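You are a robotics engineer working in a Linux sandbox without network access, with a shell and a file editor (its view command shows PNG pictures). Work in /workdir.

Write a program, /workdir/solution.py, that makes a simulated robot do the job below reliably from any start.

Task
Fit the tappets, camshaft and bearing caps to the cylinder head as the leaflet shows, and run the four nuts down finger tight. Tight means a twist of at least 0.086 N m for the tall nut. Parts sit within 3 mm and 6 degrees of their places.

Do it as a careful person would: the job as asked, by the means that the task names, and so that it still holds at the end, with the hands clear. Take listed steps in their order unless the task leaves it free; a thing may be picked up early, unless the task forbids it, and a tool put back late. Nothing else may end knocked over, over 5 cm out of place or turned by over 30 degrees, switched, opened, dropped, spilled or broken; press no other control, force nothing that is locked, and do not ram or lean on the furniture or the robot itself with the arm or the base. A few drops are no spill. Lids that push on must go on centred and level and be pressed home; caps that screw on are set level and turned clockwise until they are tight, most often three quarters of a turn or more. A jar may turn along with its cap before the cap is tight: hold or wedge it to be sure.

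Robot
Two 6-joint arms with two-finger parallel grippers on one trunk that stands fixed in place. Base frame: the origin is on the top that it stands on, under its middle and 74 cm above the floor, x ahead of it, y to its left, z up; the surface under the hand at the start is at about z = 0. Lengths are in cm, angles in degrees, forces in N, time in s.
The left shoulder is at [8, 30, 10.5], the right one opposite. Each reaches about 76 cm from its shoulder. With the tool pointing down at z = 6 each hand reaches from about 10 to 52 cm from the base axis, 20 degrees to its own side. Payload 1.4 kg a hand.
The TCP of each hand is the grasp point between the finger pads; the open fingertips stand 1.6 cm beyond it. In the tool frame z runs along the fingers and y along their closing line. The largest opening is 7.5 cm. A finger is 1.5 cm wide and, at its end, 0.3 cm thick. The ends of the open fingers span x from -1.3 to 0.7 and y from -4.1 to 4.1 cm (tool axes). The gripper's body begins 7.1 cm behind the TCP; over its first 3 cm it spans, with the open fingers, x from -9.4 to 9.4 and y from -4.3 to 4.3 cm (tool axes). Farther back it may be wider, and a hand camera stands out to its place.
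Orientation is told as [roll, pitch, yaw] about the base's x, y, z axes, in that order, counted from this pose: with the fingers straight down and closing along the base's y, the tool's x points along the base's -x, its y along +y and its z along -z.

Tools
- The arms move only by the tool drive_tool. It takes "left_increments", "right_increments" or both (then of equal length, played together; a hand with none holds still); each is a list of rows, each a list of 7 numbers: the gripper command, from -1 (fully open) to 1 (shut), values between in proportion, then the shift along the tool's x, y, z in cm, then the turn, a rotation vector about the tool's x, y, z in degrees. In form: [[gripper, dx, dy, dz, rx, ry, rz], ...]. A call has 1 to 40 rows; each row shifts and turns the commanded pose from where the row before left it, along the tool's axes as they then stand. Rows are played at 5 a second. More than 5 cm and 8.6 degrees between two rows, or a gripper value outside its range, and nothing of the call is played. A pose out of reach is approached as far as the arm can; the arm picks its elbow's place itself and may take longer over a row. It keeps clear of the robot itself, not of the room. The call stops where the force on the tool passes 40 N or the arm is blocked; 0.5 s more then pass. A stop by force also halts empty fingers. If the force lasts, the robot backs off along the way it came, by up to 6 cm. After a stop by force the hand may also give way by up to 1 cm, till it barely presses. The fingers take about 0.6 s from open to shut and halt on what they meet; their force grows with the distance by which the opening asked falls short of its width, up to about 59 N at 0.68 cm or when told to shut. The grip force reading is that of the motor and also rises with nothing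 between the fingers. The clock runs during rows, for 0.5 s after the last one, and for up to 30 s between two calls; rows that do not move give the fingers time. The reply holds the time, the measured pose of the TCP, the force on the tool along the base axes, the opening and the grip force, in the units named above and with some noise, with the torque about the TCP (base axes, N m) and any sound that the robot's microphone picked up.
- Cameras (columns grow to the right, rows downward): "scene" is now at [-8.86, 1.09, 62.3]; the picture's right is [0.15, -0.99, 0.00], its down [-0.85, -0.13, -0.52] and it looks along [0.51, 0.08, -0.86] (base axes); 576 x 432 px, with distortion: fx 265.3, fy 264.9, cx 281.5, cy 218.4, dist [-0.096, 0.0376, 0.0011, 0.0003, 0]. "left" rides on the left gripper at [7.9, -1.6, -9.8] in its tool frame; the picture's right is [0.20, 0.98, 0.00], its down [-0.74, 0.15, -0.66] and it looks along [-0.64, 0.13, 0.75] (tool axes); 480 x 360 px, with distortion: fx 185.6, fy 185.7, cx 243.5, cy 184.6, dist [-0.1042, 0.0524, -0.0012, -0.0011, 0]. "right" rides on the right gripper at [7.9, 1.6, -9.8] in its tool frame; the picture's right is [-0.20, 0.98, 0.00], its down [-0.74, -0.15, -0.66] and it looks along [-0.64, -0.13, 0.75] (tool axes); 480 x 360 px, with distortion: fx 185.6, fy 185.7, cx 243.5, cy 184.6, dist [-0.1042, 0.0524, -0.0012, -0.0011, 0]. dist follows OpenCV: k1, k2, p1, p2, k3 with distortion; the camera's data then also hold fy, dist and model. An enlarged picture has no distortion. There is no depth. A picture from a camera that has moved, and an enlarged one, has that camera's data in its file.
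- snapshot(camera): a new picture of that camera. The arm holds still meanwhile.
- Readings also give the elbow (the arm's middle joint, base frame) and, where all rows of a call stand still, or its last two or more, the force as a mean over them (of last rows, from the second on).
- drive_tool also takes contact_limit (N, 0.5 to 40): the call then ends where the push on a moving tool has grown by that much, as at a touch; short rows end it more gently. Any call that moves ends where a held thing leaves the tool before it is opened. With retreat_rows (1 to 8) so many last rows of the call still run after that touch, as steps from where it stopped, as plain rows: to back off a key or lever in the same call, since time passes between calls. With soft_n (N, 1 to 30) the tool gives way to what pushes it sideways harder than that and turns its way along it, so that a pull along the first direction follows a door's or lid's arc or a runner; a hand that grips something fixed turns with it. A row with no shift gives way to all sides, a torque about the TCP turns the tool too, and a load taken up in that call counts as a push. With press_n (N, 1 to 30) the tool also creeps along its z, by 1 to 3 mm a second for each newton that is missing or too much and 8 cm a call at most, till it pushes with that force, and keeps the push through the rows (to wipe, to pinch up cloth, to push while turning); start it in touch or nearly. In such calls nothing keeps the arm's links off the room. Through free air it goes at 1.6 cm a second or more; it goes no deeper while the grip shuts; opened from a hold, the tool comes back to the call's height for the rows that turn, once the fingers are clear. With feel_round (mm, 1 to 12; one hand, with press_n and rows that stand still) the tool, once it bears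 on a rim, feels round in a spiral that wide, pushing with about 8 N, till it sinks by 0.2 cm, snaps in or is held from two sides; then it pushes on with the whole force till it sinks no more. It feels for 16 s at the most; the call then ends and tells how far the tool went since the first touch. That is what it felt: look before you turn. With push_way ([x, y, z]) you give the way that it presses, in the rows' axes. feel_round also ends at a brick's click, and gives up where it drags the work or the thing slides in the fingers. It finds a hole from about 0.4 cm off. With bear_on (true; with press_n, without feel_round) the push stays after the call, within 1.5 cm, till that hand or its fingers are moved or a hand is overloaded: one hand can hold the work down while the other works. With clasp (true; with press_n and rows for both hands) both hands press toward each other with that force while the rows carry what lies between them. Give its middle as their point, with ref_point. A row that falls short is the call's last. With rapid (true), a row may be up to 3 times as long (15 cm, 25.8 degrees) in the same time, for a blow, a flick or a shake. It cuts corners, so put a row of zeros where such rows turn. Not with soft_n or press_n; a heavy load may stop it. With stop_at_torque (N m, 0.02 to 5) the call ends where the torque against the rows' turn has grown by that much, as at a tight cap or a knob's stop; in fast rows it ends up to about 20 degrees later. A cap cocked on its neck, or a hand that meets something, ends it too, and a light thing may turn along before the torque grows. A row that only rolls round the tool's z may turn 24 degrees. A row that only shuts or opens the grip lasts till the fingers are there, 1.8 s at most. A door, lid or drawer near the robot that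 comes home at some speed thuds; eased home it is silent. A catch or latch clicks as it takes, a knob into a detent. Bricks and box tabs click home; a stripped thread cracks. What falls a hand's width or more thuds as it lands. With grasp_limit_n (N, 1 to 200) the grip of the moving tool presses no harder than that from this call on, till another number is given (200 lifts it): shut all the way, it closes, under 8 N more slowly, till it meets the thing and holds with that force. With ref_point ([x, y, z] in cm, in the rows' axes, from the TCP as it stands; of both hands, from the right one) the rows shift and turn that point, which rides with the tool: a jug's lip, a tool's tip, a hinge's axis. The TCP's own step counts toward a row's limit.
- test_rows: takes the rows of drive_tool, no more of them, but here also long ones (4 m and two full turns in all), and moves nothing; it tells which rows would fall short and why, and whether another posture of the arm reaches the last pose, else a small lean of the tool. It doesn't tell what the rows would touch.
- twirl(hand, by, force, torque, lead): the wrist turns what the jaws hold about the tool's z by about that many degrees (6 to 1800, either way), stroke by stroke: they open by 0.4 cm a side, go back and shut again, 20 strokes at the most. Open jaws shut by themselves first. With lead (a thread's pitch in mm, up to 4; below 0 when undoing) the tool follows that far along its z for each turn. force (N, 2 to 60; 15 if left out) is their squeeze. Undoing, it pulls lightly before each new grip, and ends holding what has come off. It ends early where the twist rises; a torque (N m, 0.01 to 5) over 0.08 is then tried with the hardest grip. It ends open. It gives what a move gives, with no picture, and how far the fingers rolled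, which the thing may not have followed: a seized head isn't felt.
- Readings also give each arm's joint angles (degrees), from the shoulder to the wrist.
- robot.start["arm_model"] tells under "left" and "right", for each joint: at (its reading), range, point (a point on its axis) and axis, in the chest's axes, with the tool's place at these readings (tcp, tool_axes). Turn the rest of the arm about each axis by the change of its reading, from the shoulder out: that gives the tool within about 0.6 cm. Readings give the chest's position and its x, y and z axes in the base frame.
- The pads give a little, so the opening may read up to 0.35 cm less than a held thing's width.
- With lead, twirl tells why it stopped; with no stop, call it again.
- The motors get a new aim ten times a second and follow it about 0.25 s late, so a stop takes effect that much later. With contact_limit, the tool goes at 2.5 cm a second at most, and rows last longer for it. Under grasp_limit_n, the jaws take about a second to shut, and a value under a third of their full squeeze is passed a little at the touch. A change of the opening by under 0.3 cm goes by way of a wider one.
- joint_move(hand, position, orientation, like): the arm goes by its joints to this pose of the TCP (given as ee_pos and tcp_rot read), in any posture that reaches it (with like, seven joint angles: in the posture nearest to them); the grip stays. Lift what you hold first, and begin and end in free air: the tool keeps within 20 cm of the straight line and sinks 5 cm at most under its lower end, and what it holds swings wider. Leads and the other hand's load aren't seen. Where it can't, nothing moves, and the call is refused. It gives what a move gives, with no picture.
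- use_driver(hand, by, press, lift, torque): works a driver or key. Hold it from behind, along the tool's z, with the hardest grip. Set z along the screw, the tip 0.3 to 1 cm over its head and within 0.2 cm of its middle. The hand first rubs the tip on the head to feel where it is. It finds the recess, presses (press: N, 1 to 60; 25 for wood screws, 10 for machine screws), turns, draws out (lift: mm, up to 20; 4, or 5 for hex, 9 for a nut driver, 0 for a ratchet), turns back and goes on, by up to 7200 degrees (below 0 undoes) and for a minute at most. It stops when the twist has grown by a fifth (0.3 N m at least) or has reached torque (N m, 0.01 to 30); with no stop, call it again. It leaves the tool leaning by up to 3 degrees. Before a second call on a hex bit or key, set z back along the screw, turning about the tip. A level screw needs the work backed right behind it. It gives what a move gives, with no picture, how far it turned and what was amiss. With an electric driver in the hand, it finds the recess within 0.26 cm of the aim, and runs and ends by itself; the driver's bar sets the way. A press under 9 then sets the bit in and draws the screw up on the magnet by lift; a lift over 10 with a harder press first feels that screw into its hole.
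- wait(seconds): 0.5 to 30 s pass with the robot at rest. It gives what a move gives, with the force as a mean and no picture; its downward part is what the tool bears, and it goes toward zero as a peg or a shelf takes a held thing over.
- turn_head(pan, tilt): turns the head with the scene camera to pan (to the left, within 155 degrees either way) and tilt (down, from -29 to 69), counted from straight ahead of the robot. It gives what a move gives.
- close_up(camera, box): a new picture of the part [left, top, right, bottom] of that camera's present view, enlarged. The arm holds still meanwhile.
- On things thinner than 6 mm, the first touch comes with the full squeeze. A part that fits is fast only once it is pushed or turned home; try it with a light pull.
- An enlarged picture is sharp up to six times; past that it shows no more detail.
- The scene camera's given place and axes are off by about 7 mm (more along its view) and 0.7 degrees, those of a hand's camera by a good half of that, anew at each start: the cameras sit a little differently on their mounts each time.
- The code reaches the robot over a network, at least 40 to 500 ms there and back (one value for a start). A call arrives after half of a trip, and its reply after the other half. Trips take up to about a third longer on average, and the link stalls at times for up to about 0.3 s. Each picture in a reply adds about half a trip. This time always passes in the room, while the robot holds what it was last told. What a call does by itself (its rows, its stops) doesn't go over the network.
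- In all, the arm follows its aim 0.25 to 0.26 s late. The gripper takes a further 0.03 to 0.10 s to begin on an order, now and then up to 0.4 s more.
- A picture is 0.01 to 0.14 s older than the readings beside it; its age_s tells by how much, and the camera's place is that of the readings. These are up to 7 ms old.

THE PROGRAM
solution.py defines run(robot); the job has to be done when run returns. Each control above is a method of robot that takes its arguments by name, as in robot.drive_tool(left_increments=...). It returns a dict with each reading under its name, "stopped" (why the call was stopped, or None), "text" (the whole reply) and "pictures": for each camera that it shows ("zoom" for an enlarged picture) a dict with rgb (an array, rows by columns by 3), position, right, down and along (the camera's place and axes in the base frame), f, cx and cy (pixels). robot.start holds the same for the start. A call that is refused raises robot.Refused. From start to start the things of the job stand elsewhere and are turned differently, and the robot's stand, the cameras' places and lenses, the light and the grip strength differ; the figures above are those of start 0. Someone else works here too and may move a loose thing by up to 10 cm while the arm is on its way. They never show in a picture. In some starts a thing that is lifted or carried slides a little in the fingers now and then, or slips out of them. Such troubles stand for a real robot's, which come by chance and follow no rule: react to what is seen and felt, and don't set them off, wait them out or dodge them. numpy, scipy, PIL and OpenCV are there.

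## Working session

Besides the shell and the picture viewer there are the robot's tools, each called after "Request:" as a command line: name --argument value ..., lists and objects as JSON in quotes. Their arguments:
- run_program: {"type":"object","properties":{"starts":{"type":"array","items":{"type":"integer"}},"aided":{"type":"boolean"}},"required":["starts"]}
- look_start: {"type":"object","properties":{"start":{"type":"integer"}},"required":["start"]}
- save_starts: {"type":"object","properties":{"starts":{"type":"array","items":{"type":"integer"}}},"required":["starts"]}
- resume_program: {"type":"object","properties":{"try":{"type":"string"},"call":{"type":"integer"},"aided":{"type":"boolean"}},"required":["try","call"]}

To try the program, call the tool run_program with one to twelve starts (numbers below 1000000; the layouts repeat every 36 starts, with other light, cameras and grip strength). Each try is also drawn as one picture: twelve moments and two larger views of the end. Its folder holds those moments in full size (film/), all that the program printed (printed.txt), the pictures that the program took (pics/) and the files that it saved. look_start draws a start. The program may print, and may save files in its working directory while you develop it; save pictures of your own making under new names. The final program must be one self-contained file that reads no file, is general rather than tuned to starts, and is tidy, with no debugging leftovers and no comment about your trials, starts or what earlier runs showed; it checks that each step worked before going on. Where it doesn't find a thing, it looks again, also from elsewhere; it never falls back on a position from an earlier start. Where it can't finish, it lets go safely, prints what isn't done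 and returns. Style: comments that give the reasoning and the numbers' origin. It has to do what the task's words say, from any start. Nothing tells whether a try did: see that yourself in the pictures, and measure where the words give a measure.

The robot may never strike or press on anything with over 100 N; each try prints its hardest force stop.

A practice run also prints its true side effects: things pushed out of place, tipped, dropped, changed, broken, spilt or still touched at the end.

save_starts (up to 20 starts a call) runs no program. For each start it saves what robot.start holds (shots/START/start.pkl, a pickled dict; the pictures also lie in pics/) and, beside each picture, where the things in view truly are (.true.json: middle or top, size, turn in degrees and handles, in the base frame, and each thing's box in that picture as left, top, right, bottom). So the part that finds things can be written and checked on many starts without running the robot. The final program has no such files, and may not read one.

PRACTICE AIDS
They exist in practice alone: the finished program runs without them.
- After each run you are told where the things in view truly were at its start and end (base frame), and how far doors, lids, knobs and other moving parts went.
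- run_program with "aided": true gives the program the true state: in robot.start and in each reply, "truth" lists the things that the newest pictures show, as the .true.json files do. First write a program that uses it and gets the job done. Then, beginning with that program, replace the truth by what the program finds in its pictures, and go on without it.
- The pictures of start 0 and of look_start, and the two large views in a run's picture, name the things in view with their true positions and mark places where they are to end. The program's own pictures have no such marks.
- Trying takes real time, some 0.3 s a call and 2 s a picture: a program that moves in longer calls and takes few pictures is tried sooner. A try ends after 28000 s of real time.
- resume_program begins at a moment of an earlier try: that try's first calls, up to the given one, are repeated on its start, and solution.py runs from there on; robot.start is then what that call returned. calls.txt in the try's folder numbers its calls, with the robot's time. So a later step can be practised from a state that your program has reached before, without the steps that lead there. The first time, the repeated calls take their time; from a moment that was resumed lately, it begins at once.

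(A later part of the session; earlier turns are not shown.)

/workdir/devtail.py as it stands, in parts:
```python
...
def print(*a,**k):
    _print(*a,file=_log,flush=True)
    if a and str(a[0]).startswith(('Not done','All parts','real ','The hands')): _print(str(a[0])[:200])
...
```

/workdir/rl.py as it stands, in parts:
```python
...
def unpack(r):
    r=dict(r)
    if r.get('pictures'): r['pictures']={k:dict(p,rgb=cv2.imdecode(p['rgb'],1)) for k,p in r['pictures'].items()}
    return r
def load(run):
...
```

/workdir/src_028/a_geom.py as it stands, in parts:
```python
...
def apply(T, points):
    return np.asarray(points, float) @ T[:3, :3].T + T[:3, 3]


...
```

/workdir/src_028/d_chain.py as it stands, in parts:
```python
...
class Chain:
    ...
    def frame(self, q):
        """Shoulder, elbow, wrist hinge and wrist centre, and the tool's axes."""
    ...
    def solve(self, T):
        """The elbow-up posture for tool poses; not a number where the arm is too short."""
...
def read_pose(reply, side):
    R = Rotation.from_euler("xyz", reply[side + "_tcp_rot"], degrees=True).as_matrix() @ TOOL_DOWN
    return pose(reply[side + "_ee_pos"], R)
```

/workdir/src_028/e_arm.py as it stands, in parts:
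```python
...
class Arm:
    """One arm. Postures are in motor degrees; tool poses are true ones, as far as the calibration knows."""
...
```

```bash
cd /workdir && awk '{ if ($1+0>=1225 && $1+0<=1375) print; else if ($1 ~ /Setback/) print }' runs/028_start83/dev.txt | grep -v "sees" | cut -c1-330 | tail -90; grep -l "leant" runs/*/dev.txt runs/*/printed.txt 2>/dev/null
```

```text
Setback: no hand can bring the small tappet.
Setback: no hand can bring the small tappet.
1243 t1418 move nut left 5.87 [  3.52  17.46   0.04] the nut at 2.8, -6.0 cm lean 30.00 [-128.00  -25.00  148.00   63.00   62.00 -104.00] [-58.00  12.00  87.00  47.00  92.00   6.00] 
   1248 stage err [-0.19 -0.44  0.03] [ 1.13 -0.20 -0.58] F [-1.00 -1.00  3.00] op 3.34 0.1
   1250 stage err [-0.60 -0.76  0.58] [ 2.81  0.31 -1.73] F [-5.00 -4.00  6.00] op 3.32 0.1
Setback: the hand does not get to the nut.
1250 t1434 TROUBLE at ['step', 'fit_next', 'bring', 'pick'] [('left', array([  2.05,  16.63,   3.01])), ('right', array([ 25.96, -37.00,  16.39]))] 
1257 t1442 move nut right 5.35 [  3.31  17.11   0.43] the nut at 2.8, -6.0 cm lean 30.00 [  99.00   37.00   78.00   47.00  114.00   54.00] [ 45.00  -7.00 108.00  47.00  82.00 -16.00] 
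   1262 !! ["right hand out of reach, approached as far as the arm can: row 2 (row 2: the arm would meet the robot's body; short by 0.6 cm and 1.0 degrees)"]
   1262 stage err [-0.30 -0.26  0.58] [-0.72  0.21 -0.92] F [-1.00 -0.00  2.00] op 3.34 0.1
Setback: the hand does not get to the nut.
1262 t1453 TROUBLE at ['step', 'fit_next', 'bring', 'pick'] [('left', array([ 26.05,  36.75,  15.94])), ('right', array([  2.97,  16.47,   4.39]))] 
   1263 !! ['right hand out of reach, approached as far as the arm can: row 3 (row 3: the arm would meet the other arm; short by 1.1 cm and 0.0 degrees)']
   1264 !! ['right hand out of reach, approached as far as the arm can: row 3 (row 3: the arm would meet the other arm; short by 1.3 cm and 2.0 degrees)']
1269 t1462 move nut left 5.96 [  3.85  17.14   0.31] the nut at 2.8, -6.0 cm lean 15.00 [-104.00  -32.00  149.00   56.00   77.00  -73.00] [-59.00  29.00  61.00  71.00  91.00   6.00] 
   1274 stage err [-0.26 -0.45  0.25] [ 0.62 -0.07 -0.06] F [-0.00 -1.00  3.00] op 3.34 0.0
   1276 stage err [-0.33 -0.80  1.09] [ 3.11 -0.56 -0.66] F [-4.00 -2.00 12.00] op 3.32 0.0
Setback: the hand does not get to the nut.
1276 t1470 TROUBLE at ['step', 'fit_next', 'bring', 'pick'] [('left', array([  3.13,  16.05,   3.44])), ('right', array([ 26.03, -36.92,  15.93]))] 
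1304 t1481 move nut left 6.41 [  3.76  16.67   0.36] the nut at 2.8, -6.0 cm lean 15.00 [-140.00  -22.00  149.00   55.00   77.00   70.00] [ -47.00   24.00   74.00   74.00  106.00 -103.00] 
   1309 stage err [-0.41 -0.36  0.14] [-0.99 -0.24 -0.08] F [-4.00  0.00  2.00] op 3.34 0.1
   1311 stage err [-0.67 -0.63  0.96] [-2.66 -0.76 -0.19] F [-5.00 -1.00 13.00] op 3.32 0.1
Setback: the hand does not get to the nut.
1311 t1496 TROUBLE at ['step', 'fit_next', 'bring', 'pick'] [('left', array([  2.68,  16.20,   3.39])), ('right', array([ 26.03, -36.92,  15.93]))] 
1344 t1506 move nut left 7.16 [  3.71  16.62   0.45] the nut at 2.8, -6.0 cm lean 30.00 [-66.00   4.00 137.00  60.00 111.00 -31.00] [-41.00  20.00  85.00  65.00 121.00 -98.00] 
   1349 !! ['the left forearm leant on something, up to 10 N']
   1349 stage err [-0.07  0.13  0.45] [-0.11 -0.11  0.03] F [-2.00  1.00  6.00] op 3.34 0.1
   1351 !! ['the left forearm leant on something, up to 11 N']
   1351 stage err [ 0.05 -0.25 -0.01] [ 0.38 -0.87  0.55] F [-4.00 -2.00  4.00] op 3.34 0.1
   1352 !! ['the left forearm leant on something, up to 5 N']
   1352 shut err [-0.02 -0.18 -0.10] [ 0.24 -0.41  0.39] F [-3.00 -1.00  3.00] op 1.6 59.7
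   1353 lifted  F [-2.00  2.00 -3.00] op 1.6 59.9
   1364 hover err [-0.03  0.01 -0.06] [-0.11 -0.14 -0.17] F [ 1.00  0.00  2.00] op 1.6 60.3
   1367 peck err [-0.19 -0.57 -0.17] [ 0.18  2.48  0.42] F [ 5.00 -2.00  7.00] op 1.6 59.8
   1373 hover err [ 0.01 -0.00 -0.12] [ 0.14 -0.22 -0.27] F [ 1.00 -0.00  1.00] op 1.6 59.6
runs/028_start83/dev.txt
```

View /workdir/runs/028_start83/film.png

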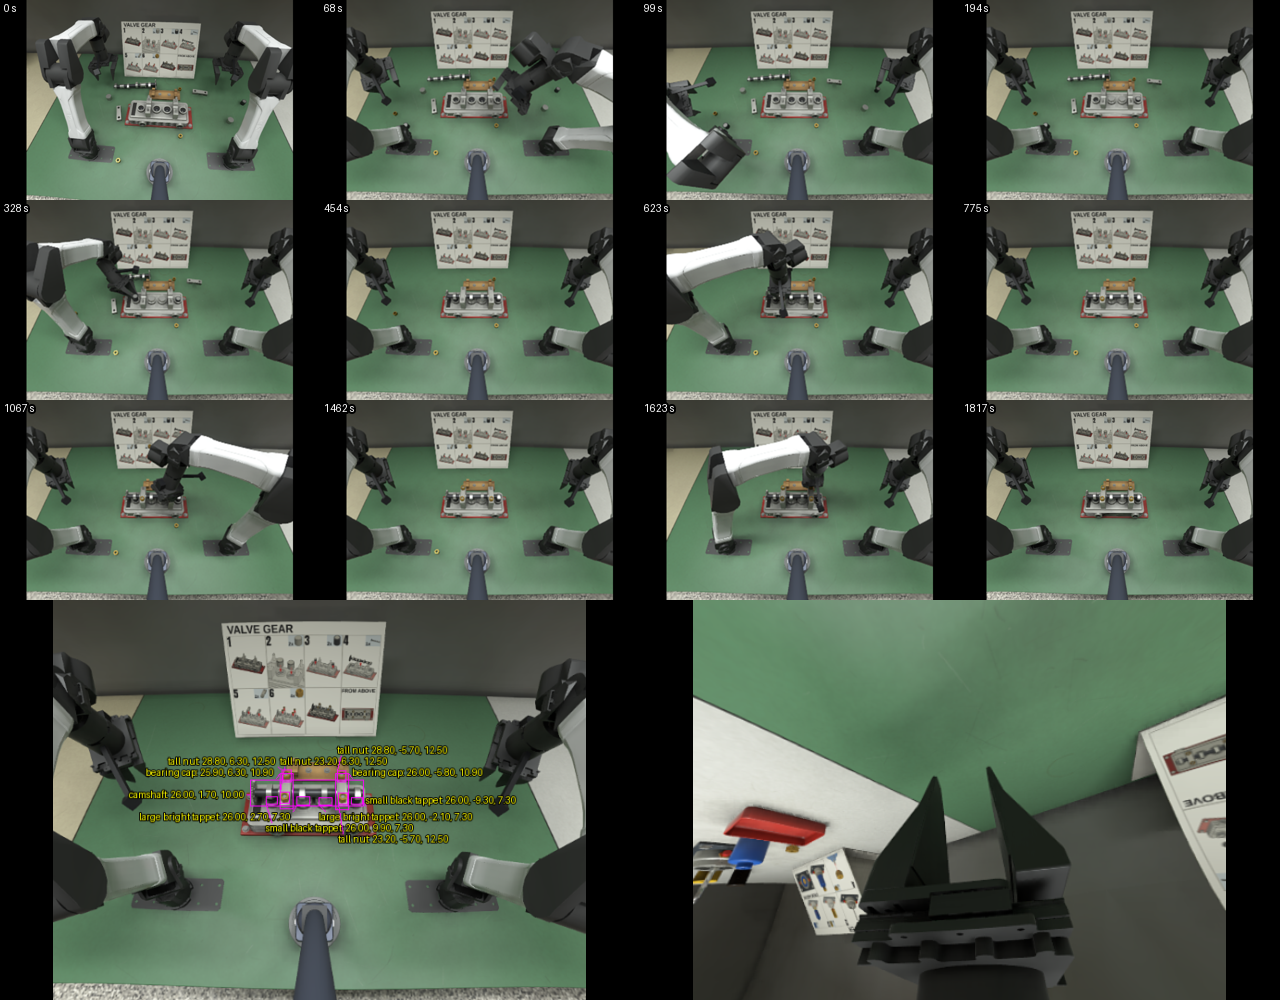

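```bash
cd /workdir && cat t45.py; cat > t60.py <<'E'
from rl import *
np.set_printoptions(precision=1,suppress=True,linewidth=200)
calls,fits=load('028:83')
class R: pass
r=R(); r.start=unpack(calls[0][2]); arm=Arm(r,'left')
print('base',arm.chain.base,'shoulder',arm.chain.shoulder,'upper',arm.chain.upper,'fore',arm.chain.fore,'neck',arm.chain.neck,'reach',arm.chain.reach,'bend',arm.chain.bend)
print(arm.chain.limits.T)
for n in (1246,1248,1250,1272,1274,1276,1307,1309,1311,1346,1347,1349,1351,1352,1353):
    c=calls[n]
    if 'left_ee_pos' not in c[2]: print(n,c[0]); continue
    T=read_pose(c[2],'left'); q=arm.chain.solve(T); J,Rr=arm.chain.frame(q)
    print(n,c[0],'q',q.round(),'tcp',T[:3,3],'elbow',J[1],'hinge',J[2],'wrist',J[3],'cam',apply(T,arm.mount[:3,3]),'back',apply(T,[-9.4,0,-7]),'F',c[2]['left_contact_force'],c[2]['left_moment'])
E
python3 t60.py
```

```text
from rl import *
calls,fits=load(sys.argv[1]); side=sys.argv[2]
for n in range(int(sys.argv[3]),int(sys.argv[4])+1):
    name,kw,r=calls[n]
    rows=kw.get(side+'_increments') or []
    if name in('drive_tool',): print(n,len(rows),np.array(rows)[:,1:].sum(0) if len(rows) else '',r.get(side+'_ee_pos'),r.get(side+'_contact_force'),r.get(side+'_moment'),r.get(side+'_joint angles'),r.get(side+'_opening'),[l[:170] for l in r['text'].split('\n') if 'row' in l or 'reach' in l or 'sound' in l])
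    else: print(n,name,r['text'][:140] if name=='test_rows' else '')
base [ 6. 30.  0.] shoulder [ 2.  -0.  10.5] upper 26.405550552866718 fore 25.226115436190337 neck 7.399652920239264 reach [ 4.4 -0.  16.6] bend 13.744679326113314
[[-173.  -88.    2.  -88.    2. -118.]
 [ 148.  118.  175.   88.  178.  118.]]
1246 drive_tool q [-127.  -26.  139.   73.   62. -104.] tcp [ 1.  16.6  6. ] elbow [11.8 37.8 34.1] hinge [-3.1 17.9 30. ] wrist [-2.7 18.5 22.7] cam [-10.2  20.   10.8] back [ 5.5 14.7 16.6] F [-0.4, -4.9, 2.9] [0.07, 0.06, -0.07]
1248 drive_tool q [-127.  -25.  143.   67.   62. -105.] tcp [ 0.7 16.3  4. ] elbow [11.5 37.3 34.4] hinge [-3.2 17.8 28.1] wrist [-2.8 18.3 20.8] cam [-10.5  19.6   9. ] back [ 5.4 14.5 14.6] F [-1.0, -0.9, 2.9] [0.02, -0.07, -0.04]
1250 drive_tool q [-128.  -26.  146.   63.   62. -105.] tcp [ 0.2 16.   3.2] elbow [12.  37.7 34.1] hinge [-2.9 18.5 27.3] wrist [-2.8 18.8 19.9] cam [-10.8  19.7   8.3] back [ 5.1 14.6 13.7] F [-5.0, -3.6, 5.9] [0.2, -0.14, 0.1]
1272 drive_tool q [-105.  -33.  140.   66.   77.  -74.] tcp [ 1.9 16.   6.9] elbow [ 9.2 42.1 32.5] hinge [ 2.8 17.8 31.4] wrist [ 2.6 16.9 24.1] cam [-7.3 20.1 14.5] back [ 8.5 12.7 16. ] F [-0.6, -3.6, 3.1] [0.03, -0.04, 0.0]
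1274 drive_tool q [-105.  -31.  144.   59.   77.  -74.] tcp [ 1.8 15.3  4.5] elbow [ 8.9 41.2 33.2] hinge [ 2.6 17.1 29. ] wrist [ 2.3 16.2 21.7] cam [-7.5 19.5 12. ] back [ 8.3 12.1 13.6] F [-0.2, -1.2, 2.6] [0.06, 0.06, -0.01]
1276 drive_tool q [-105.  -33.  147.   56.   77.  -73.] tcp [ 1.7 15.   3.9] elbow [ 9.1 41.9 32.7] hinge [ 2.8 17.9 28.3] wrist [ 2.5 16.6 21. ] cam [-7.5 19.5 11.3] back [ 8.4 12.1 13.1] F [-3.9, -2.2, 11.5] [0.43, -0.21, 0.12]
1307 drive_tool q [-141.  -25.  141.   66.   77.   69.] tcp [ 0.9 15.9  6.3] elbow [13.1 35.8 34.4] hinge [-5.9 20.2 29. ] wrist [-5.7 20.4 21.6] cam [ 6.7 14.8 17.6] back [-8.2 21.5 11.1] F [1.0, -2.4, 1.6] [0.02, 0.06, -0.01]
1309 drive_tool q [-140.  -24.  146.   59.   77.   70.] tcp [ 0.7 15.4  4.1] elbow [12.6 35.6 34.7] hinge [-5.7 20.1 26.8] wrist [-5.6 20.2 19.4] cam [ 6.7 14.5 15.3] back [-8.3 21.1  9. ] F [-4.3, 0.4, 2.3] [-0.01, -0.08, 0.09]
1311 drive_tool q [-140.  -24.  148.   56.   77.   70.] tcp [ 0.5 15.2  3.5] elbow [12.8 35.7 34.5] hinge [-5.4 20.4 26.2] wrist [-5.5 20.3 18.8] cam [ 6.7 14.5 14.5] back [-8.5 21.   8.4] F [-5.2, -0.6, 13.0] [0.47, -0.28, 0.11]
1346 test_rows
1347 drive_tool q [-65.  -2. 133.  70. 111. -31.] tcp [ 3.8 15.6  6.1] elbow [ 6.5 28.9 36.9] hinge [15.9  8.5 25.4] wrist [14.7 10.9 18.5] cam [ 1.7 16.4 18.6] back [14.  10.1  7.7] F [1.9, -0.5, 2.0] [0.04, 0.04, -0.07]
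1349 drive_tool q [-65.   1. 135.  65. 111. -31.] tcp [ 3.8 15.7  4.1] elbow [ 7.1 27.6 36.9] hinge [16.   8.4 23.2] wrist [14.9 10.9 16.3] cam [ 1.8 16.3 16.6] back [14.  10.1  5.6] F [-2.2, 0.6, 5.9] [0.16, 0.04, -0.05]
1351 drive_tool q [-66.   5. 137.  60. 111. -30.] tcp [ 3.9 15.2  2.1] elbow [ 7.7 26.1 36.8] hinge [16.   8.  21.3] wrist [14.8 10.4 14.4] cam [ 1.8 16.  14.6] back [14.   9.6  3.6] F [-3.7, -2.0, 4.4] [0.05, -0.05, 0.05]
1352 drive_tool q [-66.   5. 137.  60. 111. -30.] tcp [ 3.8 15.3  2. ] elbow [ 7.8 25.9 36.8] hinge [16.   7.9 21.1] wrist [14.8 10.4 14.2] cam [ 1.8 16.  14.5] back [14.   9.7  3.4] F [-3.4, -0.7, 3.1] [-0.05, -0.12, 0.02]
1353 drive_tool q [-66.  -0. 133.  68. 111. -31.] tcp [ 3.9 15.2  5.4] elbow [ 6.8 28.2 36.9] hinge [16.   8.1 24.7] wrist [14.9 10.5 17.8] cam [ 1.8 16.  17.9] back [14.1  9.7  7. ] F [-1.5, 1.6, -3.1] [-0.09, -0.03, 0.01]
```

```bash
cd /workdir && python3 rl.py raw x1.1 c3 028:83 1247 1249 1275 1310 1348 1350
```

```text
(no output)
```

View /workdir/v/a.png

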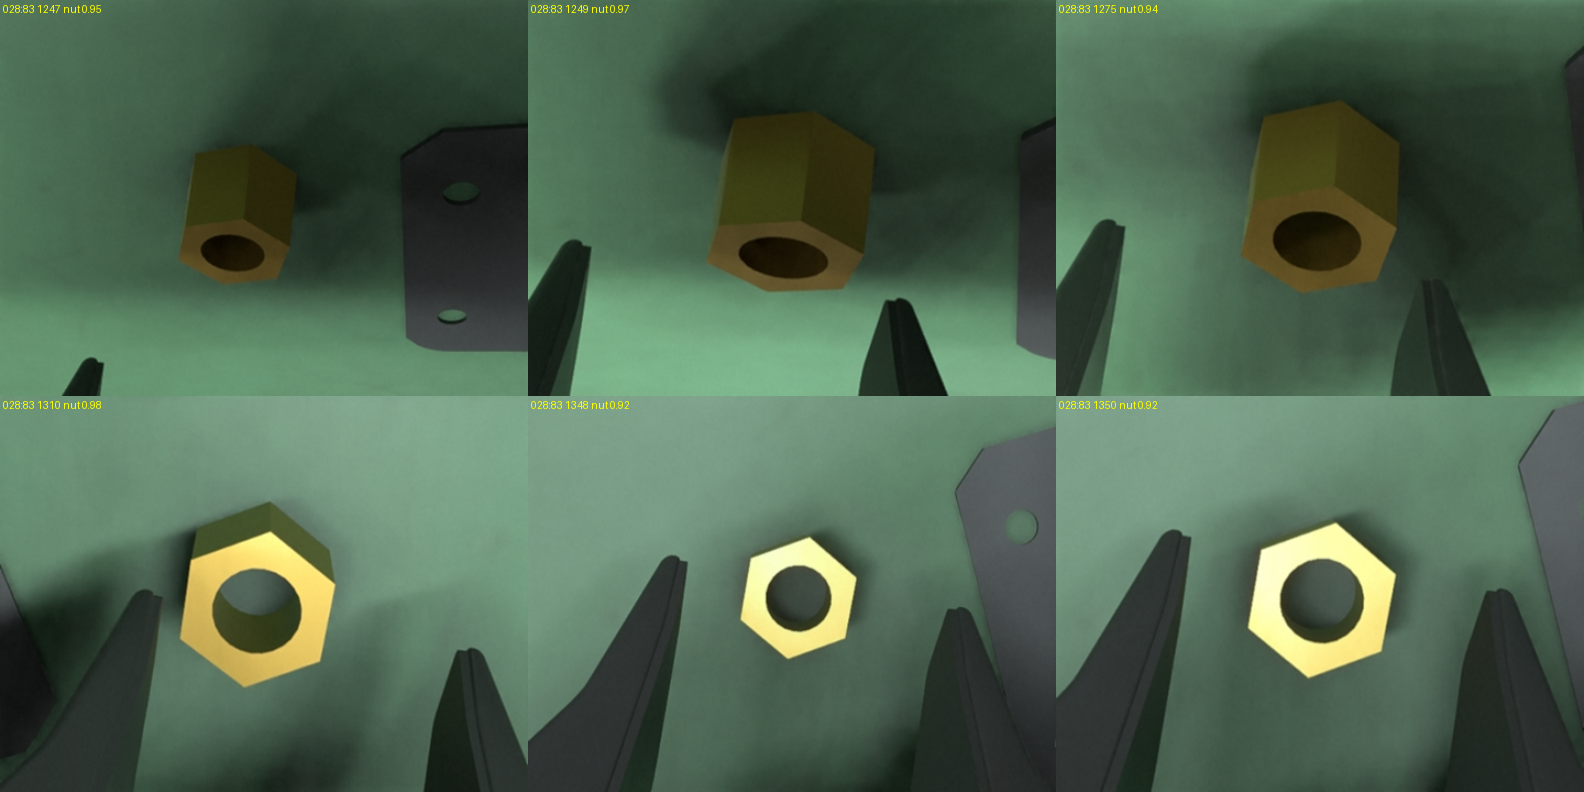

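```bash
cd /workdir && ls runs | tr '\n' ' '; du -sh runs; df -h . | tail -1; cat > t61.py <<'E'
import pickle,glob,sys,numpy as np
out=[]
for d in sorted(glob.glob('/workdir/runs/02[2-9]_start*')):
    try: f=open(d+'/log.pkl','rb')
    except Exception: continue
    n=-1
    while True:
        try: x=pickle.load(f)
        except Exception: break
        if x[0]=='fit': continue
        n+=1
        if x[0]=='drive_tool':
            r=x[2]; side='left' if 'left_increments' in x[1] else 'right'
            out.append((d.split('/')[-1],n,side,r[side+'_joint angles'],r[side+'_ee_pos'],r[side+'_contact_force'],r[side+'_moment'],r[side+'_opening'],[l for l in r['text'].split('\n') if 'leant' in l or 'would meet' in l]))
pickle.dump(out,open('/tmp/drives.pkl','wb')); print(len(out))
E
python3 t61.py
```

```text
002_start0 003_start0 004_start0 005_start0 006_start0 006_start1 007_start0 007_start1 008_start0 009_start0 009_start15 009_start2 009_start9 010_start0 011_start0 012_start0 013_start0 014_start0 014_start10 014_start3 015_start0 015_start10 015_start3 016_start0 017_start10 018_start0 018_start10 018_start16 018_start19 018_start2 018_start3 019_start1 019_start11 019_start4 019_start5 019_start6 019_start7 019_start8 019_start9 020_start0 020_start12 020_start13 020_start14 020_start15 020_start17 020_start18 020_start5 021_start0 021_start13 021_start14 021_start17 021_start2 021_start7 022_start1 022_start11 022_start13 022_start14 022_start17 022_start4 022_start6 022_start7 022_start8 022_start9 023_start0 023_start1 023_start11 023_start14 023_start17 023_start4 023_start6 023_start9 024_start1 025_start1 025_start14 025_start38 025_start41 026_start14 026_start38 026_start41 027_start37 027_start39 027_start43 027_start44 027_start45 027_start50 028_start74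 028_start75 028_start76 028_start77 028_start78 028_start80 028_start82 028_start83 028_start84 028_start85 028_start86 028_start87 11G	runs
/dev/vda        252G   14G   69G  17% /
22314
```

```bash
cd /workdir && cat > t62.py <<'E'
import pickle,numpy as np
np.set_printoptions(precision=1,suppress=True,linewidth=200)
D=pickle.load(open('/tmp/drives.pkl','rb'))
for d in D:
    q=np.array(d[3])
    if abs(q[3])>139 or d[8]: print(d[0],d[1],d[2][0],q[[0,1,3,4,5,6]],np.array(d[4]),'F',np.array(d[5]),d[6],[x[-70:] for x in d[8]])
E
python3 t62.py > /tmp/o.txt; wc -l /tmp/o.txt; awk '{print}' /tmp/o.txt | cut -c1-210 | head -130
```

```text
454 /tmp/o.txt
022_start1 33 l [ 28.1 -42.7 144.6  54.4  54.9  59.1] [13.1 11.9 12.6] F [-0.1 -3.1  3.8] [0.14, 0.1, 0.11] []
022_start1 232 r [ 68.4 -14.9 139.9  47.5  87.8 -36. ] [ 14.6 -13.7   2.5] F [2.2 0.6 2. ] [-0.04, 0.04, 0.04] []
022_start1 233 r [ 68.4 -14.6 139.9  47.4  87.8 -36. ] [ 14.6 -13.7   2.4] F [ 0.5 -0.9  2.7] [0.0, 0.09, 0.03] []
022_start11 29 l [ 30.  -45.  141.1  48.1  76.  -98.6] [26.2 18.5 13. ] F [ 0.1 -2.6  5.1] [0.04, 0.14, 0.07] []
022_start11 470 l [-38.  -14.7 140.3  44.8  94.3  23.6] [21.1 41.1  2.2] F [1.6 2.5 3. ] [-0.08, 0.05, -0.07] []
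022_start11 471 l [-37.9 -14.6 140.3  44.8  94.2  23.6] [21.1 41.1  2.2] F [-1.   1.4  2.3] [-0.1, 0.04, -0.02] []
022_start11 887 r [ 72.4 -25.2 140.8  36.  102.   21.4] [14.8 -8.5  6.1] F [-0.5 -3.  -2.6] [0.03, 0.08, -0.03] []
022_start11 889 r [ 72.8 -23.3 144.8  30.4 102.1  21.5] [14.7 -8.3  4. ] F [1.1 0.2 1.5] [-0.08, 0.06, 0.07] []
022_start11 891 r [ 72.4 -22.5 148.1  25.9 101.4  21.1] [14.7 -8.4  2.4] F [-1.   0.6  2.4] [-0.1, -0.03, -0.11] []
022_start11 892 r [ 72.5 -22.2 148.1  25.9 101.5  21.2] [14.6 -8.5  2.4] F [-0.2 -0.1  2.1] [-0.07, 0.0, 0.0] []
022_start11 893 r [ 72.6 -25.  141.1  35.8 101.4  21.1] [14.6 -8.4  5.9] F [ 0.5 -1.6 -2.5] [0.05, -0.05, 0.04] []
022_start11 1036 l [ 98.  -31.  139.9  65.5  96.6  74. ] [ 1.7 15.8  6.4] F [ 2.  -1.2  2.6] [-0.04, 0.04, -0.01] []
022_start11 1038 l [ 98.7 -28.8 144.   59.6  96.5  73.8] [ 1.5 15.5  4.2] F [ 1.  -1.3  2. ] [0.03, 0.02, 0.02] []
022_start11 1040 l [ 98.6 -29.6 145.7  57.   96.5  73.5] [ 1.4 15.3  3.7] F [-1.5 -1.9 12.9] [0.41, -0.24, 0.06] []
022_start11 1051 l [107.  -33.2 139.9  67.2 103.7  80.9] [ 1.4 16.1  6.8] F [ 1.5 -2.5  2.3] [-0.06, 0.08, -0.07] []
022_start11 1053 l [106.8 -31.2 144.7  60.3 103.7  81.3] [ 1.3 15.6  4.3] F [-2.5  0.1  2.5] [0.05, 0.0, 0.0] []
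022_start11 1055 l [106.5 -30.7 145.9  58.2 103.3  80.9] [ 1.2 15.4  3.7] F [-2.   0.  12.2] [0.39, -0.11, 0.07] []
022_start11 1063 l [105.8 -32.6 139.5  67.4 103.4  80.2] [ 1.6 16.   6.8] F [ 2.1 -4.6  3.5] [0.01, 0.13, -0.09] []
022_start11 1065 l [106.6 -31.3 144.5  60.6 103.6  81. ] [ 1.4 15.6  4.4] F [ 2.9 -0.3  2.8] [0.12, 0.02, -0.03] []
022_start11 1067 l [106.8 -30.8 145.8  58.2 103.6  80.9] [ 1.2 15.3  3.8] F [ 0.4 -2.4 13.7] [0.46, -0.13, -0.06] []
022_start11 1098 l [116.7 -29.7 144.2  62.9 110.5  91.2] [ 0.8 15.9  4.3] F [-2.1 -1.7  3.7] [0.14, 0.08, 0.08] []
022_start11 1100 l [116.4 -28.8 146.9  58.  110.5  91.4] [ 0.6 15.4  2.9] F [-3.5 -1.7  3.7] [0.12, -0.02, 0.02] []
022_start11 1110 l [146.8 -17.5 139.8  67.  107.  -57.3] [ 0.5 16.4  6.1] F [-0.8 -1.5  1. ] [0.07, 0.07, 0.05] []
022_start11 1112 l [145.4 -14.  142.7  60.6 106.8 -56.9] [ 0.4 16.   3.9] F [-0.9  1.4  2.6] [0.0, -0.07, 0.03] []
022_start11 1114 l [145.6 -12.3 144.9  55.3 107.  -57.4] [ 0.  15.7  2.4] F [-1.3 -0.5  3.3] [0.04, -0.02, 0.0] []
022_start11 1115 l [145.3 -12.3 145.4  55.2 106.9 -57.9] [ 0.2 15.8  2.3] F [-2.6  1.2  2.6] [0.04, 0.09, 0.02] []
022_start11 1116 l [145.4 -16.7 139.8  64.8 107.  -58.1] [ 0.2 15.8  5.8] F [-0.3  0.7 -3.6] [-0.08, 0.03, -0.04] []
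022_start13 174 l [ 53.5 -15.8 140.   41.2  96.4  21. ] [18.4 13.7  2.7] F [-0.7 -0.5  1.2] [0.02, 0.02, -0.01] []
022_start13 175 l [ 53.6 -15.7 140.   41.2  96.4  21.2] [18.4 13.7  2.7] F [ 0.4 -0.1  2.1] [0.1, 0.04, -0.06] []
022_start13 909 l [ 16.4 -32.6 141.   59.2 101.3  40.5] [20.4 26.2  6.3] F [ 2.3 -0.7  3.3] [-0.01, 0.04, -0.04] []
022_start13 911 l [ 15.1 -30.8 146.1  53.2 100.8  38.7] [20.3 26.6  3.7] F [ 0.2 -1.7  2.7] [0.06, 0.07, 0.06] []
022_start13 913 l [ 15.7 -29.5 149.5  48.5 100.7  39. ] [20.2 26.4  2. ] F [ 0.6 -0.1  2.8] [0.06, 0.06, -0.03] []
022_start13 914 l [ 15.9 -29.3 149.5  48.5 100.8  39.7] [20.2 26.3  2. ] F [0.2 1.4 2.3] [-0.04, 0.0, -0.07] []
022_start13 915 l [ 15.8 -32.3 142.3  58.4 100.9  39.6] [20.1 26.4  5.6] F [ 0.1  0.4 -3. ] [-0.05, -0.03, -0.02] []
022_start14 851 r [ 90.2 -15.1 140.1  42.7  92.5  19.2] [  5.2 -10.3   2.4] F [1.3 1.  3.5] [-0.1, -0.03, 0.0] []
022_start14 852 r [ 90.2 -15.1 140.1  42.7  92.3  19.1] [  5.2 -10.3   2.4] F [0.9 0.2 2.9] [-0.04, 0.01, -0.02] []
022_start17 233 r [ 41.8 -30.6 143.3  63.6  78.  -82. ] [ 17.3 -21.    4.8] F [ 3.  -0.5  3.8] [-0.06, 0.04, 0.06] []
022_start17 235 r [ 41.6 -29.7 146.5  59.5  78.  -82. ] [ 17.3 -21.    3.2] F [-1.7  1.4  2. ] [-0.06, 0.02, -0.03] []
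022_start17 236 r [ 41.3 -29.7 146.5  59.4  77.8 -82.4] [ 17.4 -21.    3.2] F [-1.3  1.5  2.3] [-0.14, -0.02, -0.01] []
022_start17 237 r [ 41.2 -31.5 139.2  68.2  78.  -82.7] [ 17.5 -21.    6.7] F [ 0.8  0.5 -8.1] [0.07, -0.03, -0.03] []
022_start4 21 l [ 41.6 -32.7 141.8  40.7  60.   71.5] [14.2  6.8 12.6] F [ 1.6 -2.4  2.7] [0.11, -0.08, -0.03] []
022_start4 686 r [ -4.4 -12.6 140.9  32.8  91.6   5.4] [ 28.7 -31.8   1.6] F [ 0.3 -0.3  1.2] [0.05, 0.08, 0.03] []
022_start4 687 r [ -4.4 -12.4 140.9  32.8  91.6   5.4] [ 28.7 -31.8   1.6] F [-0.7  0.7  2.5] [0.06, 0.02, -0.04] []
022_start4 896 r [  9.3 -11.9 139.7  41.3  84.5 -18.5] [ 25.8 -26.6   1.6] F [ 0.3 -0.5  1.9] [0.02, 0.09, 0.08] []
022_start4 897 r [  9.4 -11.9 139.8  41.1  84.7 -18.4] [ 25.8 -26.6   1.6] F [ 0.6 -1.3  2.2] [0.06, 0.01, 0.1] []
022_start6 239 l [ 61.6 -18.2 139.6  51.4 101.7  43. ] [14.8 14.7  3.4] F [1.2 0.2 2.3] [0.13, 0.1, -0.08] []
022_start6 241 l [ 61.3 -16.5 142.1  47.6 101.3  42.9] [14.8 14.7  1.9] F [-1.9 -1.6  2.3] [0.14, 0.0, 0.06] []
022_start6 242 l [ 61.  -16.5 142.1  47.6 101.1  42.7] [14.8 14.8  1.9] F [-0.9 -1.3  1.2] [0.06, 0.0, 0.06] []
022_start6 310 r [ 28.5 -23.  142.4  44.3 105.6  47.6] [ 24.1 -21.7   3.8] F [-0.3  1.8  2.3] [0.01, 0.06, -0.02] []
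022_start6 312 r [ 28.6 -21.3 145.   40.5 105.5  47.8] [ 24.1 -21.6   2.3] F [-1.6 -1.   0.8] [-0.05, -0.02, -0.04] []
022_start6 313 r [ 28.8 -21.3 145.   40.5 105.5  47.8] [ 24.1 -21.6   2.3] F [0.2 0.3 2.3] [-0.04, 0.07, 0.01] []
022_start6 937 l [ 52.1 -23.  139.1  48.2 113.3  44.3] [21.1 16.7  5.6] F [1.7 3.3 0.7] [0.01, 0.05, -0.07] []
022_start6 939 l [ 52.7 -20.1 143.2  42.1 113.6  45.9] [21.1 16.5  3.1] F [ 0.1 -0.7  2.7] [0.1, 0.08, 0.01] []
022_start6 941 l [ 52.5 -18.8 146.1  37.6 113.2  45.6] [21.  16.5  1.5] F [ 0.1 -1.2  2.3] [0.12, 0.08, 0.04] []
022_start6 942 l [ 52.4 -18.8 146.1  37.7 113.   45.6] [21.  16.5  1.5] F [ 0.1 -0.2  1.5] [0.04, 0.0, 0.02] []
022_start6 943 l [ 53.  -21.5 139.3  48.  113.   46.4] [20.7 16.4  5. ] F [ 1.7  2.1 -3. ] [-0.05, -0.06, -0.12] []
022_start8 21 l [ 42.3 -31.2 141.1  39.6  60.3  72.3] [14.5  6.2 12.7] F [ 1.9 -3.1  2.8] [0.1, -0.04, 0.06] []
022_start9 29 l [ 29.4 -46.4 141.7  48.3  76.4 -97.6] [26.1 19.  13. ] F [-0.2 -0.7  3.4] [0.01, 0.14, 0.03] []
022_start9 183 l [100.4 -22.2 139.3  46.3  94.5  28.2] [ 1.7 10.7  4.9] F [ 0.3 -2.9  3.4] [0.13, 0.05, -0.06] []
022_start9 185 l [100.3 -21.5 142.5  42.2  94.2  28.3] [ 1.6 10.8  3.4] F [ 0.5 -0.8  3.4] [0.04, -0.07, -0.03] []
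022_start9 186 l [100.3 -21.4 142.5  42.   94.2  28.3] [ 1.6 10.7  3.4] F [ 0.1 -0.6  0.9] [0.06, -0.02, -0.01] []
022_start9 255 r [ 71.5 -20.9 140.4  52.9  93.9  28.4] [ 10.2 -14.3   3.9] F [0.6 0.7 1.5] [-0.06, 0.08, 0.02] []
022_start9 257 r [ 71.5 -19.2 143.2  48.8  93.6  28.6] [ 10.1 -14.3   2.3] F [0.5 0.4 1.8] [-0.09, -0.05, 0.06] []
022_start9 258 r [ 71.4 -19.2 143.2  48.8  93.6  28.5] [ 10.2 -14.3   2.3] F [-1.1  1.8  2.3] [0.02, -0.13, -0.03] []
022_start9 761 r [-15.4 -24.2 142.7  60.6  98.6  77.7] [ 21.  -32.3   3.7] F [-0.1 -0.7  2.5] [0.08, 0.02, -0.03] []
022_start9 763 r [-15.2 -22.7 145.6  56.4  98.6  77.4] [ 20.9 -32.2   2.1] F [2.8 0.1 2.3] [0.0, 0.06, -0.06] []
022_start9 764 r [-15.1 -22.7 145.7  56.4  98.7  77.4] [ 20.9 -32.2   2.1] F [ 1.4 -0.8  2.8] [-0.05, -0.01, -0.02] []
023_start0 25 l [ 14.2 -42.2 140.3  44.8  76.2 -98.6] [30.  24.2 13.3] F [ 2.3 -3.3  3.9] [0.02, 0.14, 0.1] []
023_start0 279 l [ 76.9 -11.4 144.9  -3.2  89.9  19. ] [12.4 -3.8  5.2] F [2.5 0.9 3.9] [0.12, 0.14, -0.01] []
023_start0 281 l [ 77.1  -8.5 148.2  -9.5  89.9  19. ] [12.2 -3.6  3.1] F [0.7 0.4 3.3] [0.16, 0.02, 0.01] []
023_start0 282 l [ 77.2  -7.4 148.6 -12.1  89.9  19. ] [12.3 -4.1  2.9] F [2.  0.4 3.8] [0.12, 0.02, 0.0] []
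023_start0 283 l [ 77.1  -6.6 148.8 -14.   89.8  19. ] [12.4 -4.5  2.9] F [0.3 0.4 3.7] [0.12, 0.01, 0.01] []
023_start0 284 l [ 77.1  -6.3 149.1 -15.3  89.8  19. ] [12.4 -4.7  2.9] F [0.  0.3 4.7] [0.16, 0.02, 0.04] []
023_start0 285 l [ 77.   -6.3 149.  -15.4  89.9  19. ] [12.5 -4.7  3. ] F [0.4 0.9 1.1] [0.02, 0.01, 0.01] []
023_start0 286 l [ 77.  -13.4 150.8 -10.5  89.6  18.9] [12.1 -3.1  4.5] F [ 0.6 -3.5 -1. ] [-0.06, 0.01, 0.01] []
023_start0 287 l [ 77.  -16.1 148.9  -6.4  89.6  18.9] [12.1 -3.1  6. ] F [ 0.2 -0.3 -2.9] [-0.09, 0.0, -0.05] []
023_start0 294 r [ 60.9 -20.5 140.1  32.3  58.2 -52.7] [13.4 -4.8  6.5] F [ 1.6 -0.8  1.1] [-0.04, -0.05, -0.01] []
023_start0 296 r [ 59.9 -17.3 145.4  23.3  56.7 -53. ] [13.6 -4.5  3.6] F [-2.9 -1.   2.6] [-0.18, 0.01, -0.09] []
023_start0 298 r [ 59.6 -15.7 148.4  18.3  56.4 -53. ] [13.7 -4.5  2.1] F [0.  0.4 1.9] [-0.14, 0.04, -0.06] []
023_start0 299 r [ 59.3 -15.6 148.5  18.3  56.1 -53.4] [13.7 -4.6  2.1] F [-0.3  1.7  1.6] [-0.13, -0.02, -0.05] []
023_start0 300 r [ 59.4 -20.  143.   28.1  56.2 -53.5] [13.7 -4.7  5.4] F [ 0.2 -1.8 -3.9] [0.07, -0.04, 0.01] []
023_start0 535 l [ -9.3 -22.8 142.1  55.4  96.1  47.4] [21.4 31.   3.6] F [-1.2  1.7  1.5] [-0.08, 0.06, -0.05] []
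023_start0 537 l [ -8.9 -21.3 144.9  51.1  96.   47.8] [21.5 30.9  2.1] F [-0.2 -0.2  3.8] [-0.07, 0.1, 0.01] []
023_start0 538 l [ -8.6 -21.1 144.9  51.1  96.3  48. ] [21.5 30.9  2. ] F [-0.2  0.3  1.9] [-0.02, 0.02, -0.02] []
023_start1 33 l [ 28.3 -42.3 144.2  54.6  55.1  59.2] [13.1 11.8 12.6] F [ 0.2 -1.5  2.6] [0.17, 0.04, 0.14] []
023_start1 484 r [-37.9  -5.  139.6  25.5  52.3   3.8] [ 31.4 -36.6   3.2] F [ 1.8 -4.   1.2] [0.05, 0.02, 0.09] []
023_start1 486 r [-35.3  -4.1 141.9  20.6  53.4   6.8] [ 31.9 -35.7   2.1] F [-3.  -1.7  3.5] [0.07, 0.04, 0.1] []
023_start1 487 r [-35.3  -3.9 142.   20.3  53.3   6.8] [ 32.  -35.7   2. ] F [-0.5 -1.1  3.8] [-0.01, 0.04, 0.0] []
023_start1 516 r [ 67.8 -14.5 139.6  47.4  87.3 -36.1] [ 14.7 -13.6   2.5] F [0.4 1.8 2. ] [-0.08, -0.04, -0.01] []
023_start1 517 r [ 67.7 -14.5 139.8  47.2  87.2 -36.1] [ 14.7 -13.6   2.4] F [-0.4  1.3  2.1] [0.0, 0.01, -0.05] []
023_start11 29 l [ 30.1 -45.4 141.1  48.2  75.9 -98.8] [26.2 18.5 13.1] F [-1.7  0.   2.3] [0.02, 0.11, 0.07] []
023_start11 180 r [  7.9 -14.3 143.7   3.8  64.4  -5.5] [ 36.4 -18.9   6.5] F [-1.7 -1.6  1.7] [-0.04, 0.09, -0.12] []
023_start11 182 r [  9.8 -11.5 147.3  -1.8  66.2  -4.1] [ 35.9 -18.3   4. ] F [ 0.7 -1.6  3.2] [-0.05, 0.05, 0.09] []
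023_start11 184 r [ 10.7  -9.6 148.6  -4.6  67.2  -3. ] [ 35.7 -18.    2.9] F [-2.5 -4.7 10.3] [-0.3, 0.15, -0.07] []
023_start11 185 r [ 11.1  -9.4 148.7  -5.3  67.5  -3. ] [ 35.8 -17.9   2.9] F [ 0.4 -2.   5.1] [-0.04, 0.14, -0.03] []
023_start11 186 r [ 11.1 -15.  143.7   5.8  67.6  -3. ] [ 35.5 -18.    6.2] F [-0.9 -0.8 -4.8] [0.04, -0.11, 0.03] []
023_start11 240 r [-38.2 -15.4 140.3  53.3  89.6  30.3] [ 19.6 -37.7   2.7] F [-0.8 -1.8  1.7] [0.08, 0.04, 0.04] []
023_start11 241 r [-38.1 -15.4 140.5  53.2  89.6  30.4] [ 19.5 -37.6   2.7] F [-0.5  0.3  2.9] [-0.02, 0.0, 0.01] []
023_start11 297 l [-36.6  -2.9 139.3  65.   88.1  21.6] [14.8 33.8  2.5] F [ 1.1 -2.3  2.3] [-0.09, 0.01, 0.11] []
023_start11 298 l [-36.4  -2.9 139.3  65.2  88.   21.6] [14.8 33.7  2.5] F [-0.3  0.   2.6] [0.01, -0.07, 0.05] []
023_start11 572 l [-38.1 -14.8 140.2  45.   94.3  23.3] [21.  41.2  2.3] F [1.  4.4 2.2] [-0.16, 0.05, -0.07] []
023_start11 573 l [-38.1 -14.8 140.4  44.9  94.2  23.3] [21.  41.1  2.2] F [0.  0.7 1.7] [-0.08, 0.01, -0.06] []
023_start11 894 r [ 73.2 -26.2 141.1  36.7 102.7  22.3] [14.6 -8.6  6.3] F [ 0.2 -0.4 -0.3] [-0.07, 0.09, 0.0] []
023_start11 896 r [ 72.5 -24.3 145.5  30.  101.9  21.4] [14.7 -8.5  4. ] F [-0.3  1.3  2.6] [-0.11, 0.01, -0.02] []
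023_start11 898 r [ 72.6 -22.5 148.3  25.6 101.9  21.4] [14.7 -8.5  2.4] F [-0.6 -0.5  1.7] [-0.06, -0.02, -0.01] []
023_start11 899 r [ 72.1 -22.5 148.4  25.4 101.3  20.9] [14.8 -8.4  2.3] F [-1.6  0.8  2.2] [-0.11, 0.0, -0.08] []
023_start11 900 r [ 72.4 -26.5 142.5  35.  101.5  21. ] [14.6 -8.7  5.8] F [ 0.4  0.2 -2.7] [0.05, -0.07, -0.02] []
023_start11 920 l [ 81.3 -15.1 142.6  14.4  97.7   8.2] [12.1  1.   4.3] F [ 0.5 -0.1  3.8] [0.13, 0.06, -0.06] []
023_start11 922 l [ 80.9 -13.7 145.2  10.4  97.4   8.3] [12.1  1.2  2.9] F [-1.8 -2.6  4.6] [0.05, 0.05, 0.03] []
023_start11 923 l [ 80.9 -13.6 145.2  10.   97.1   8.4] [12.1  1.   2.9] F [-1.7 -0.3  2.4] [0.12, -0.04, 0.06] []
023_start11 924 l [ 80.7 -17.4 139.3  19.8  97.    8.2] [12.2  1.1  6.3] F [-0.1  0.4 -2.6] [-0.07, -0.03, 0.07] []
023_start14 934 l [109.1 -19.8 140.5  48.9  93.8  36.7] [-1.3 13.4  3.5] F [-0.5 -0.3  2.2] [0.06, 0.02, 0.02] []
023_start14 935 l [108.9 -19.9 140.7  48.7  93.7  36.6] [-1.3 13.4  3.5] F [-2.  -0.5  2.4] [0.09, -0.07, 0.05] []
023_start17 162 l [-25.2  -8.9 141.7  37.7  38.5 -57.6] [29.6 29.3  3.6] F [1.4 3.8 0.9] [-0.05, -0.01, -0.07] []
023_start17 163 l [-25.3  -8.5 142.6  36.   38.5 -57.7] [29.6 29.3  3.1] F [0.  0.  2.3] [-0.05, 0.06, 0.0] []
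023_start17 164 l [-25.2  -8.3 142.9  35.5  38.5 -57.6] [29.6 29.3  3. ] F [0.5 3.4 3.2] [0.06, 0.07, -0.05] []
023_start17 165 l [-25.2  -8.  142.9  35.5  38.5 -57.8] [29.6 29.3  2.9] F [-0.9 -0.5 -0.4] [-0.01, 0.04, 0.02] []
023_start17 166 l [-30.   -9.  139.7  44.9  38.4 -65.2] [28.7 30.9  4.2] F [-1.  -5.  -2.5] [0.1, 0.02, 0.05] []
023_start17 384 r [ 41.7 -32.5 144.2  63.   78.1 -82.2] [ 17.4 -21.    4.8] F [ 1.9 -1.   1.5] [-0.08, 0.02, 0.02] []
023_start17 386 r [ 42.  -30.6 147.1  59.   78.  -82.1] [ 17.3 -20.9   3.1] F [ 0.8 -0.8  2. ] [-0.1, 0.04, -0.06] []
023_start17 387 r [ 42.  -30.6 147.1  58.9  78.  -82.2] [ 17.3 -20.9   3.1] F [ 0.3 -0.5  2.4] [-0.03, -0.01, 0.0] []
023_start17 388 r [ 41.8 -32.5 140.1  67.1  78.3 -82.3] [ 17.5 -20.9   6.6] F [ 0.8 -0.7 -7. ] [0.07, -0.08, 0.01] []
023_start4 21 l [ 41.8 -32.6 141.8  40.5  60.2  71.6] [14.2  6.7 12.6] F [ 1.9 -0.8  3.1] [0.1, -0.05, -0.02] []
023_start4 281 r [ 35.1 -26.1 142.9  55.7 100.5  48.1] [ 18.4 -21.1   4. ] F [-0.5  2.1  2.4] [0.0, 0.13, -0.04] []
023_start4 283 r [ 34.8 -25.1 146.   51.5 100.5  47.6] [ 18.4 -21.2   2.5] F [-0.8  0.3  0.8] [0.04, 0.05, -0.02] []
023_start4 284 r [ 34.8 -25.1 146.   51.5 100.5  47.7] [ 18.4 -21.2   2.4] F [-0.1  0.5  1.6] [-0.02, 0.08, -0.01] []
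023_start4 285 r [ 34.8 -27.7 139.4  60.4 100.4  47.5] [ 18.3 -21.2   5.9] F [-1.2 -2.  -3.4] [0.07, -0.07, 0.05] []
023_start4 359 l [ 57.7 -20.1 140.6  32.6 105.7  61.5] [20.7  8.2  5.3] F [-1.4  2.6 -0.4] [0.04, 0.01, -0.07] []
023_start4 361 l [ 58.6 -16.2 143.4  26.3 105.6  62.5] [20.6  7.4  3. ] F [1.8 0.6 3.3] [0.14, 0.03, -0.06] []
023_start4 363 l [ 58.7 -14.4 144.3  23.9 105.5  62.7] [20.6  7.2  2.1] F [-1.  -0.3  0.3] [0.02, -0.03, 0.04] []
```

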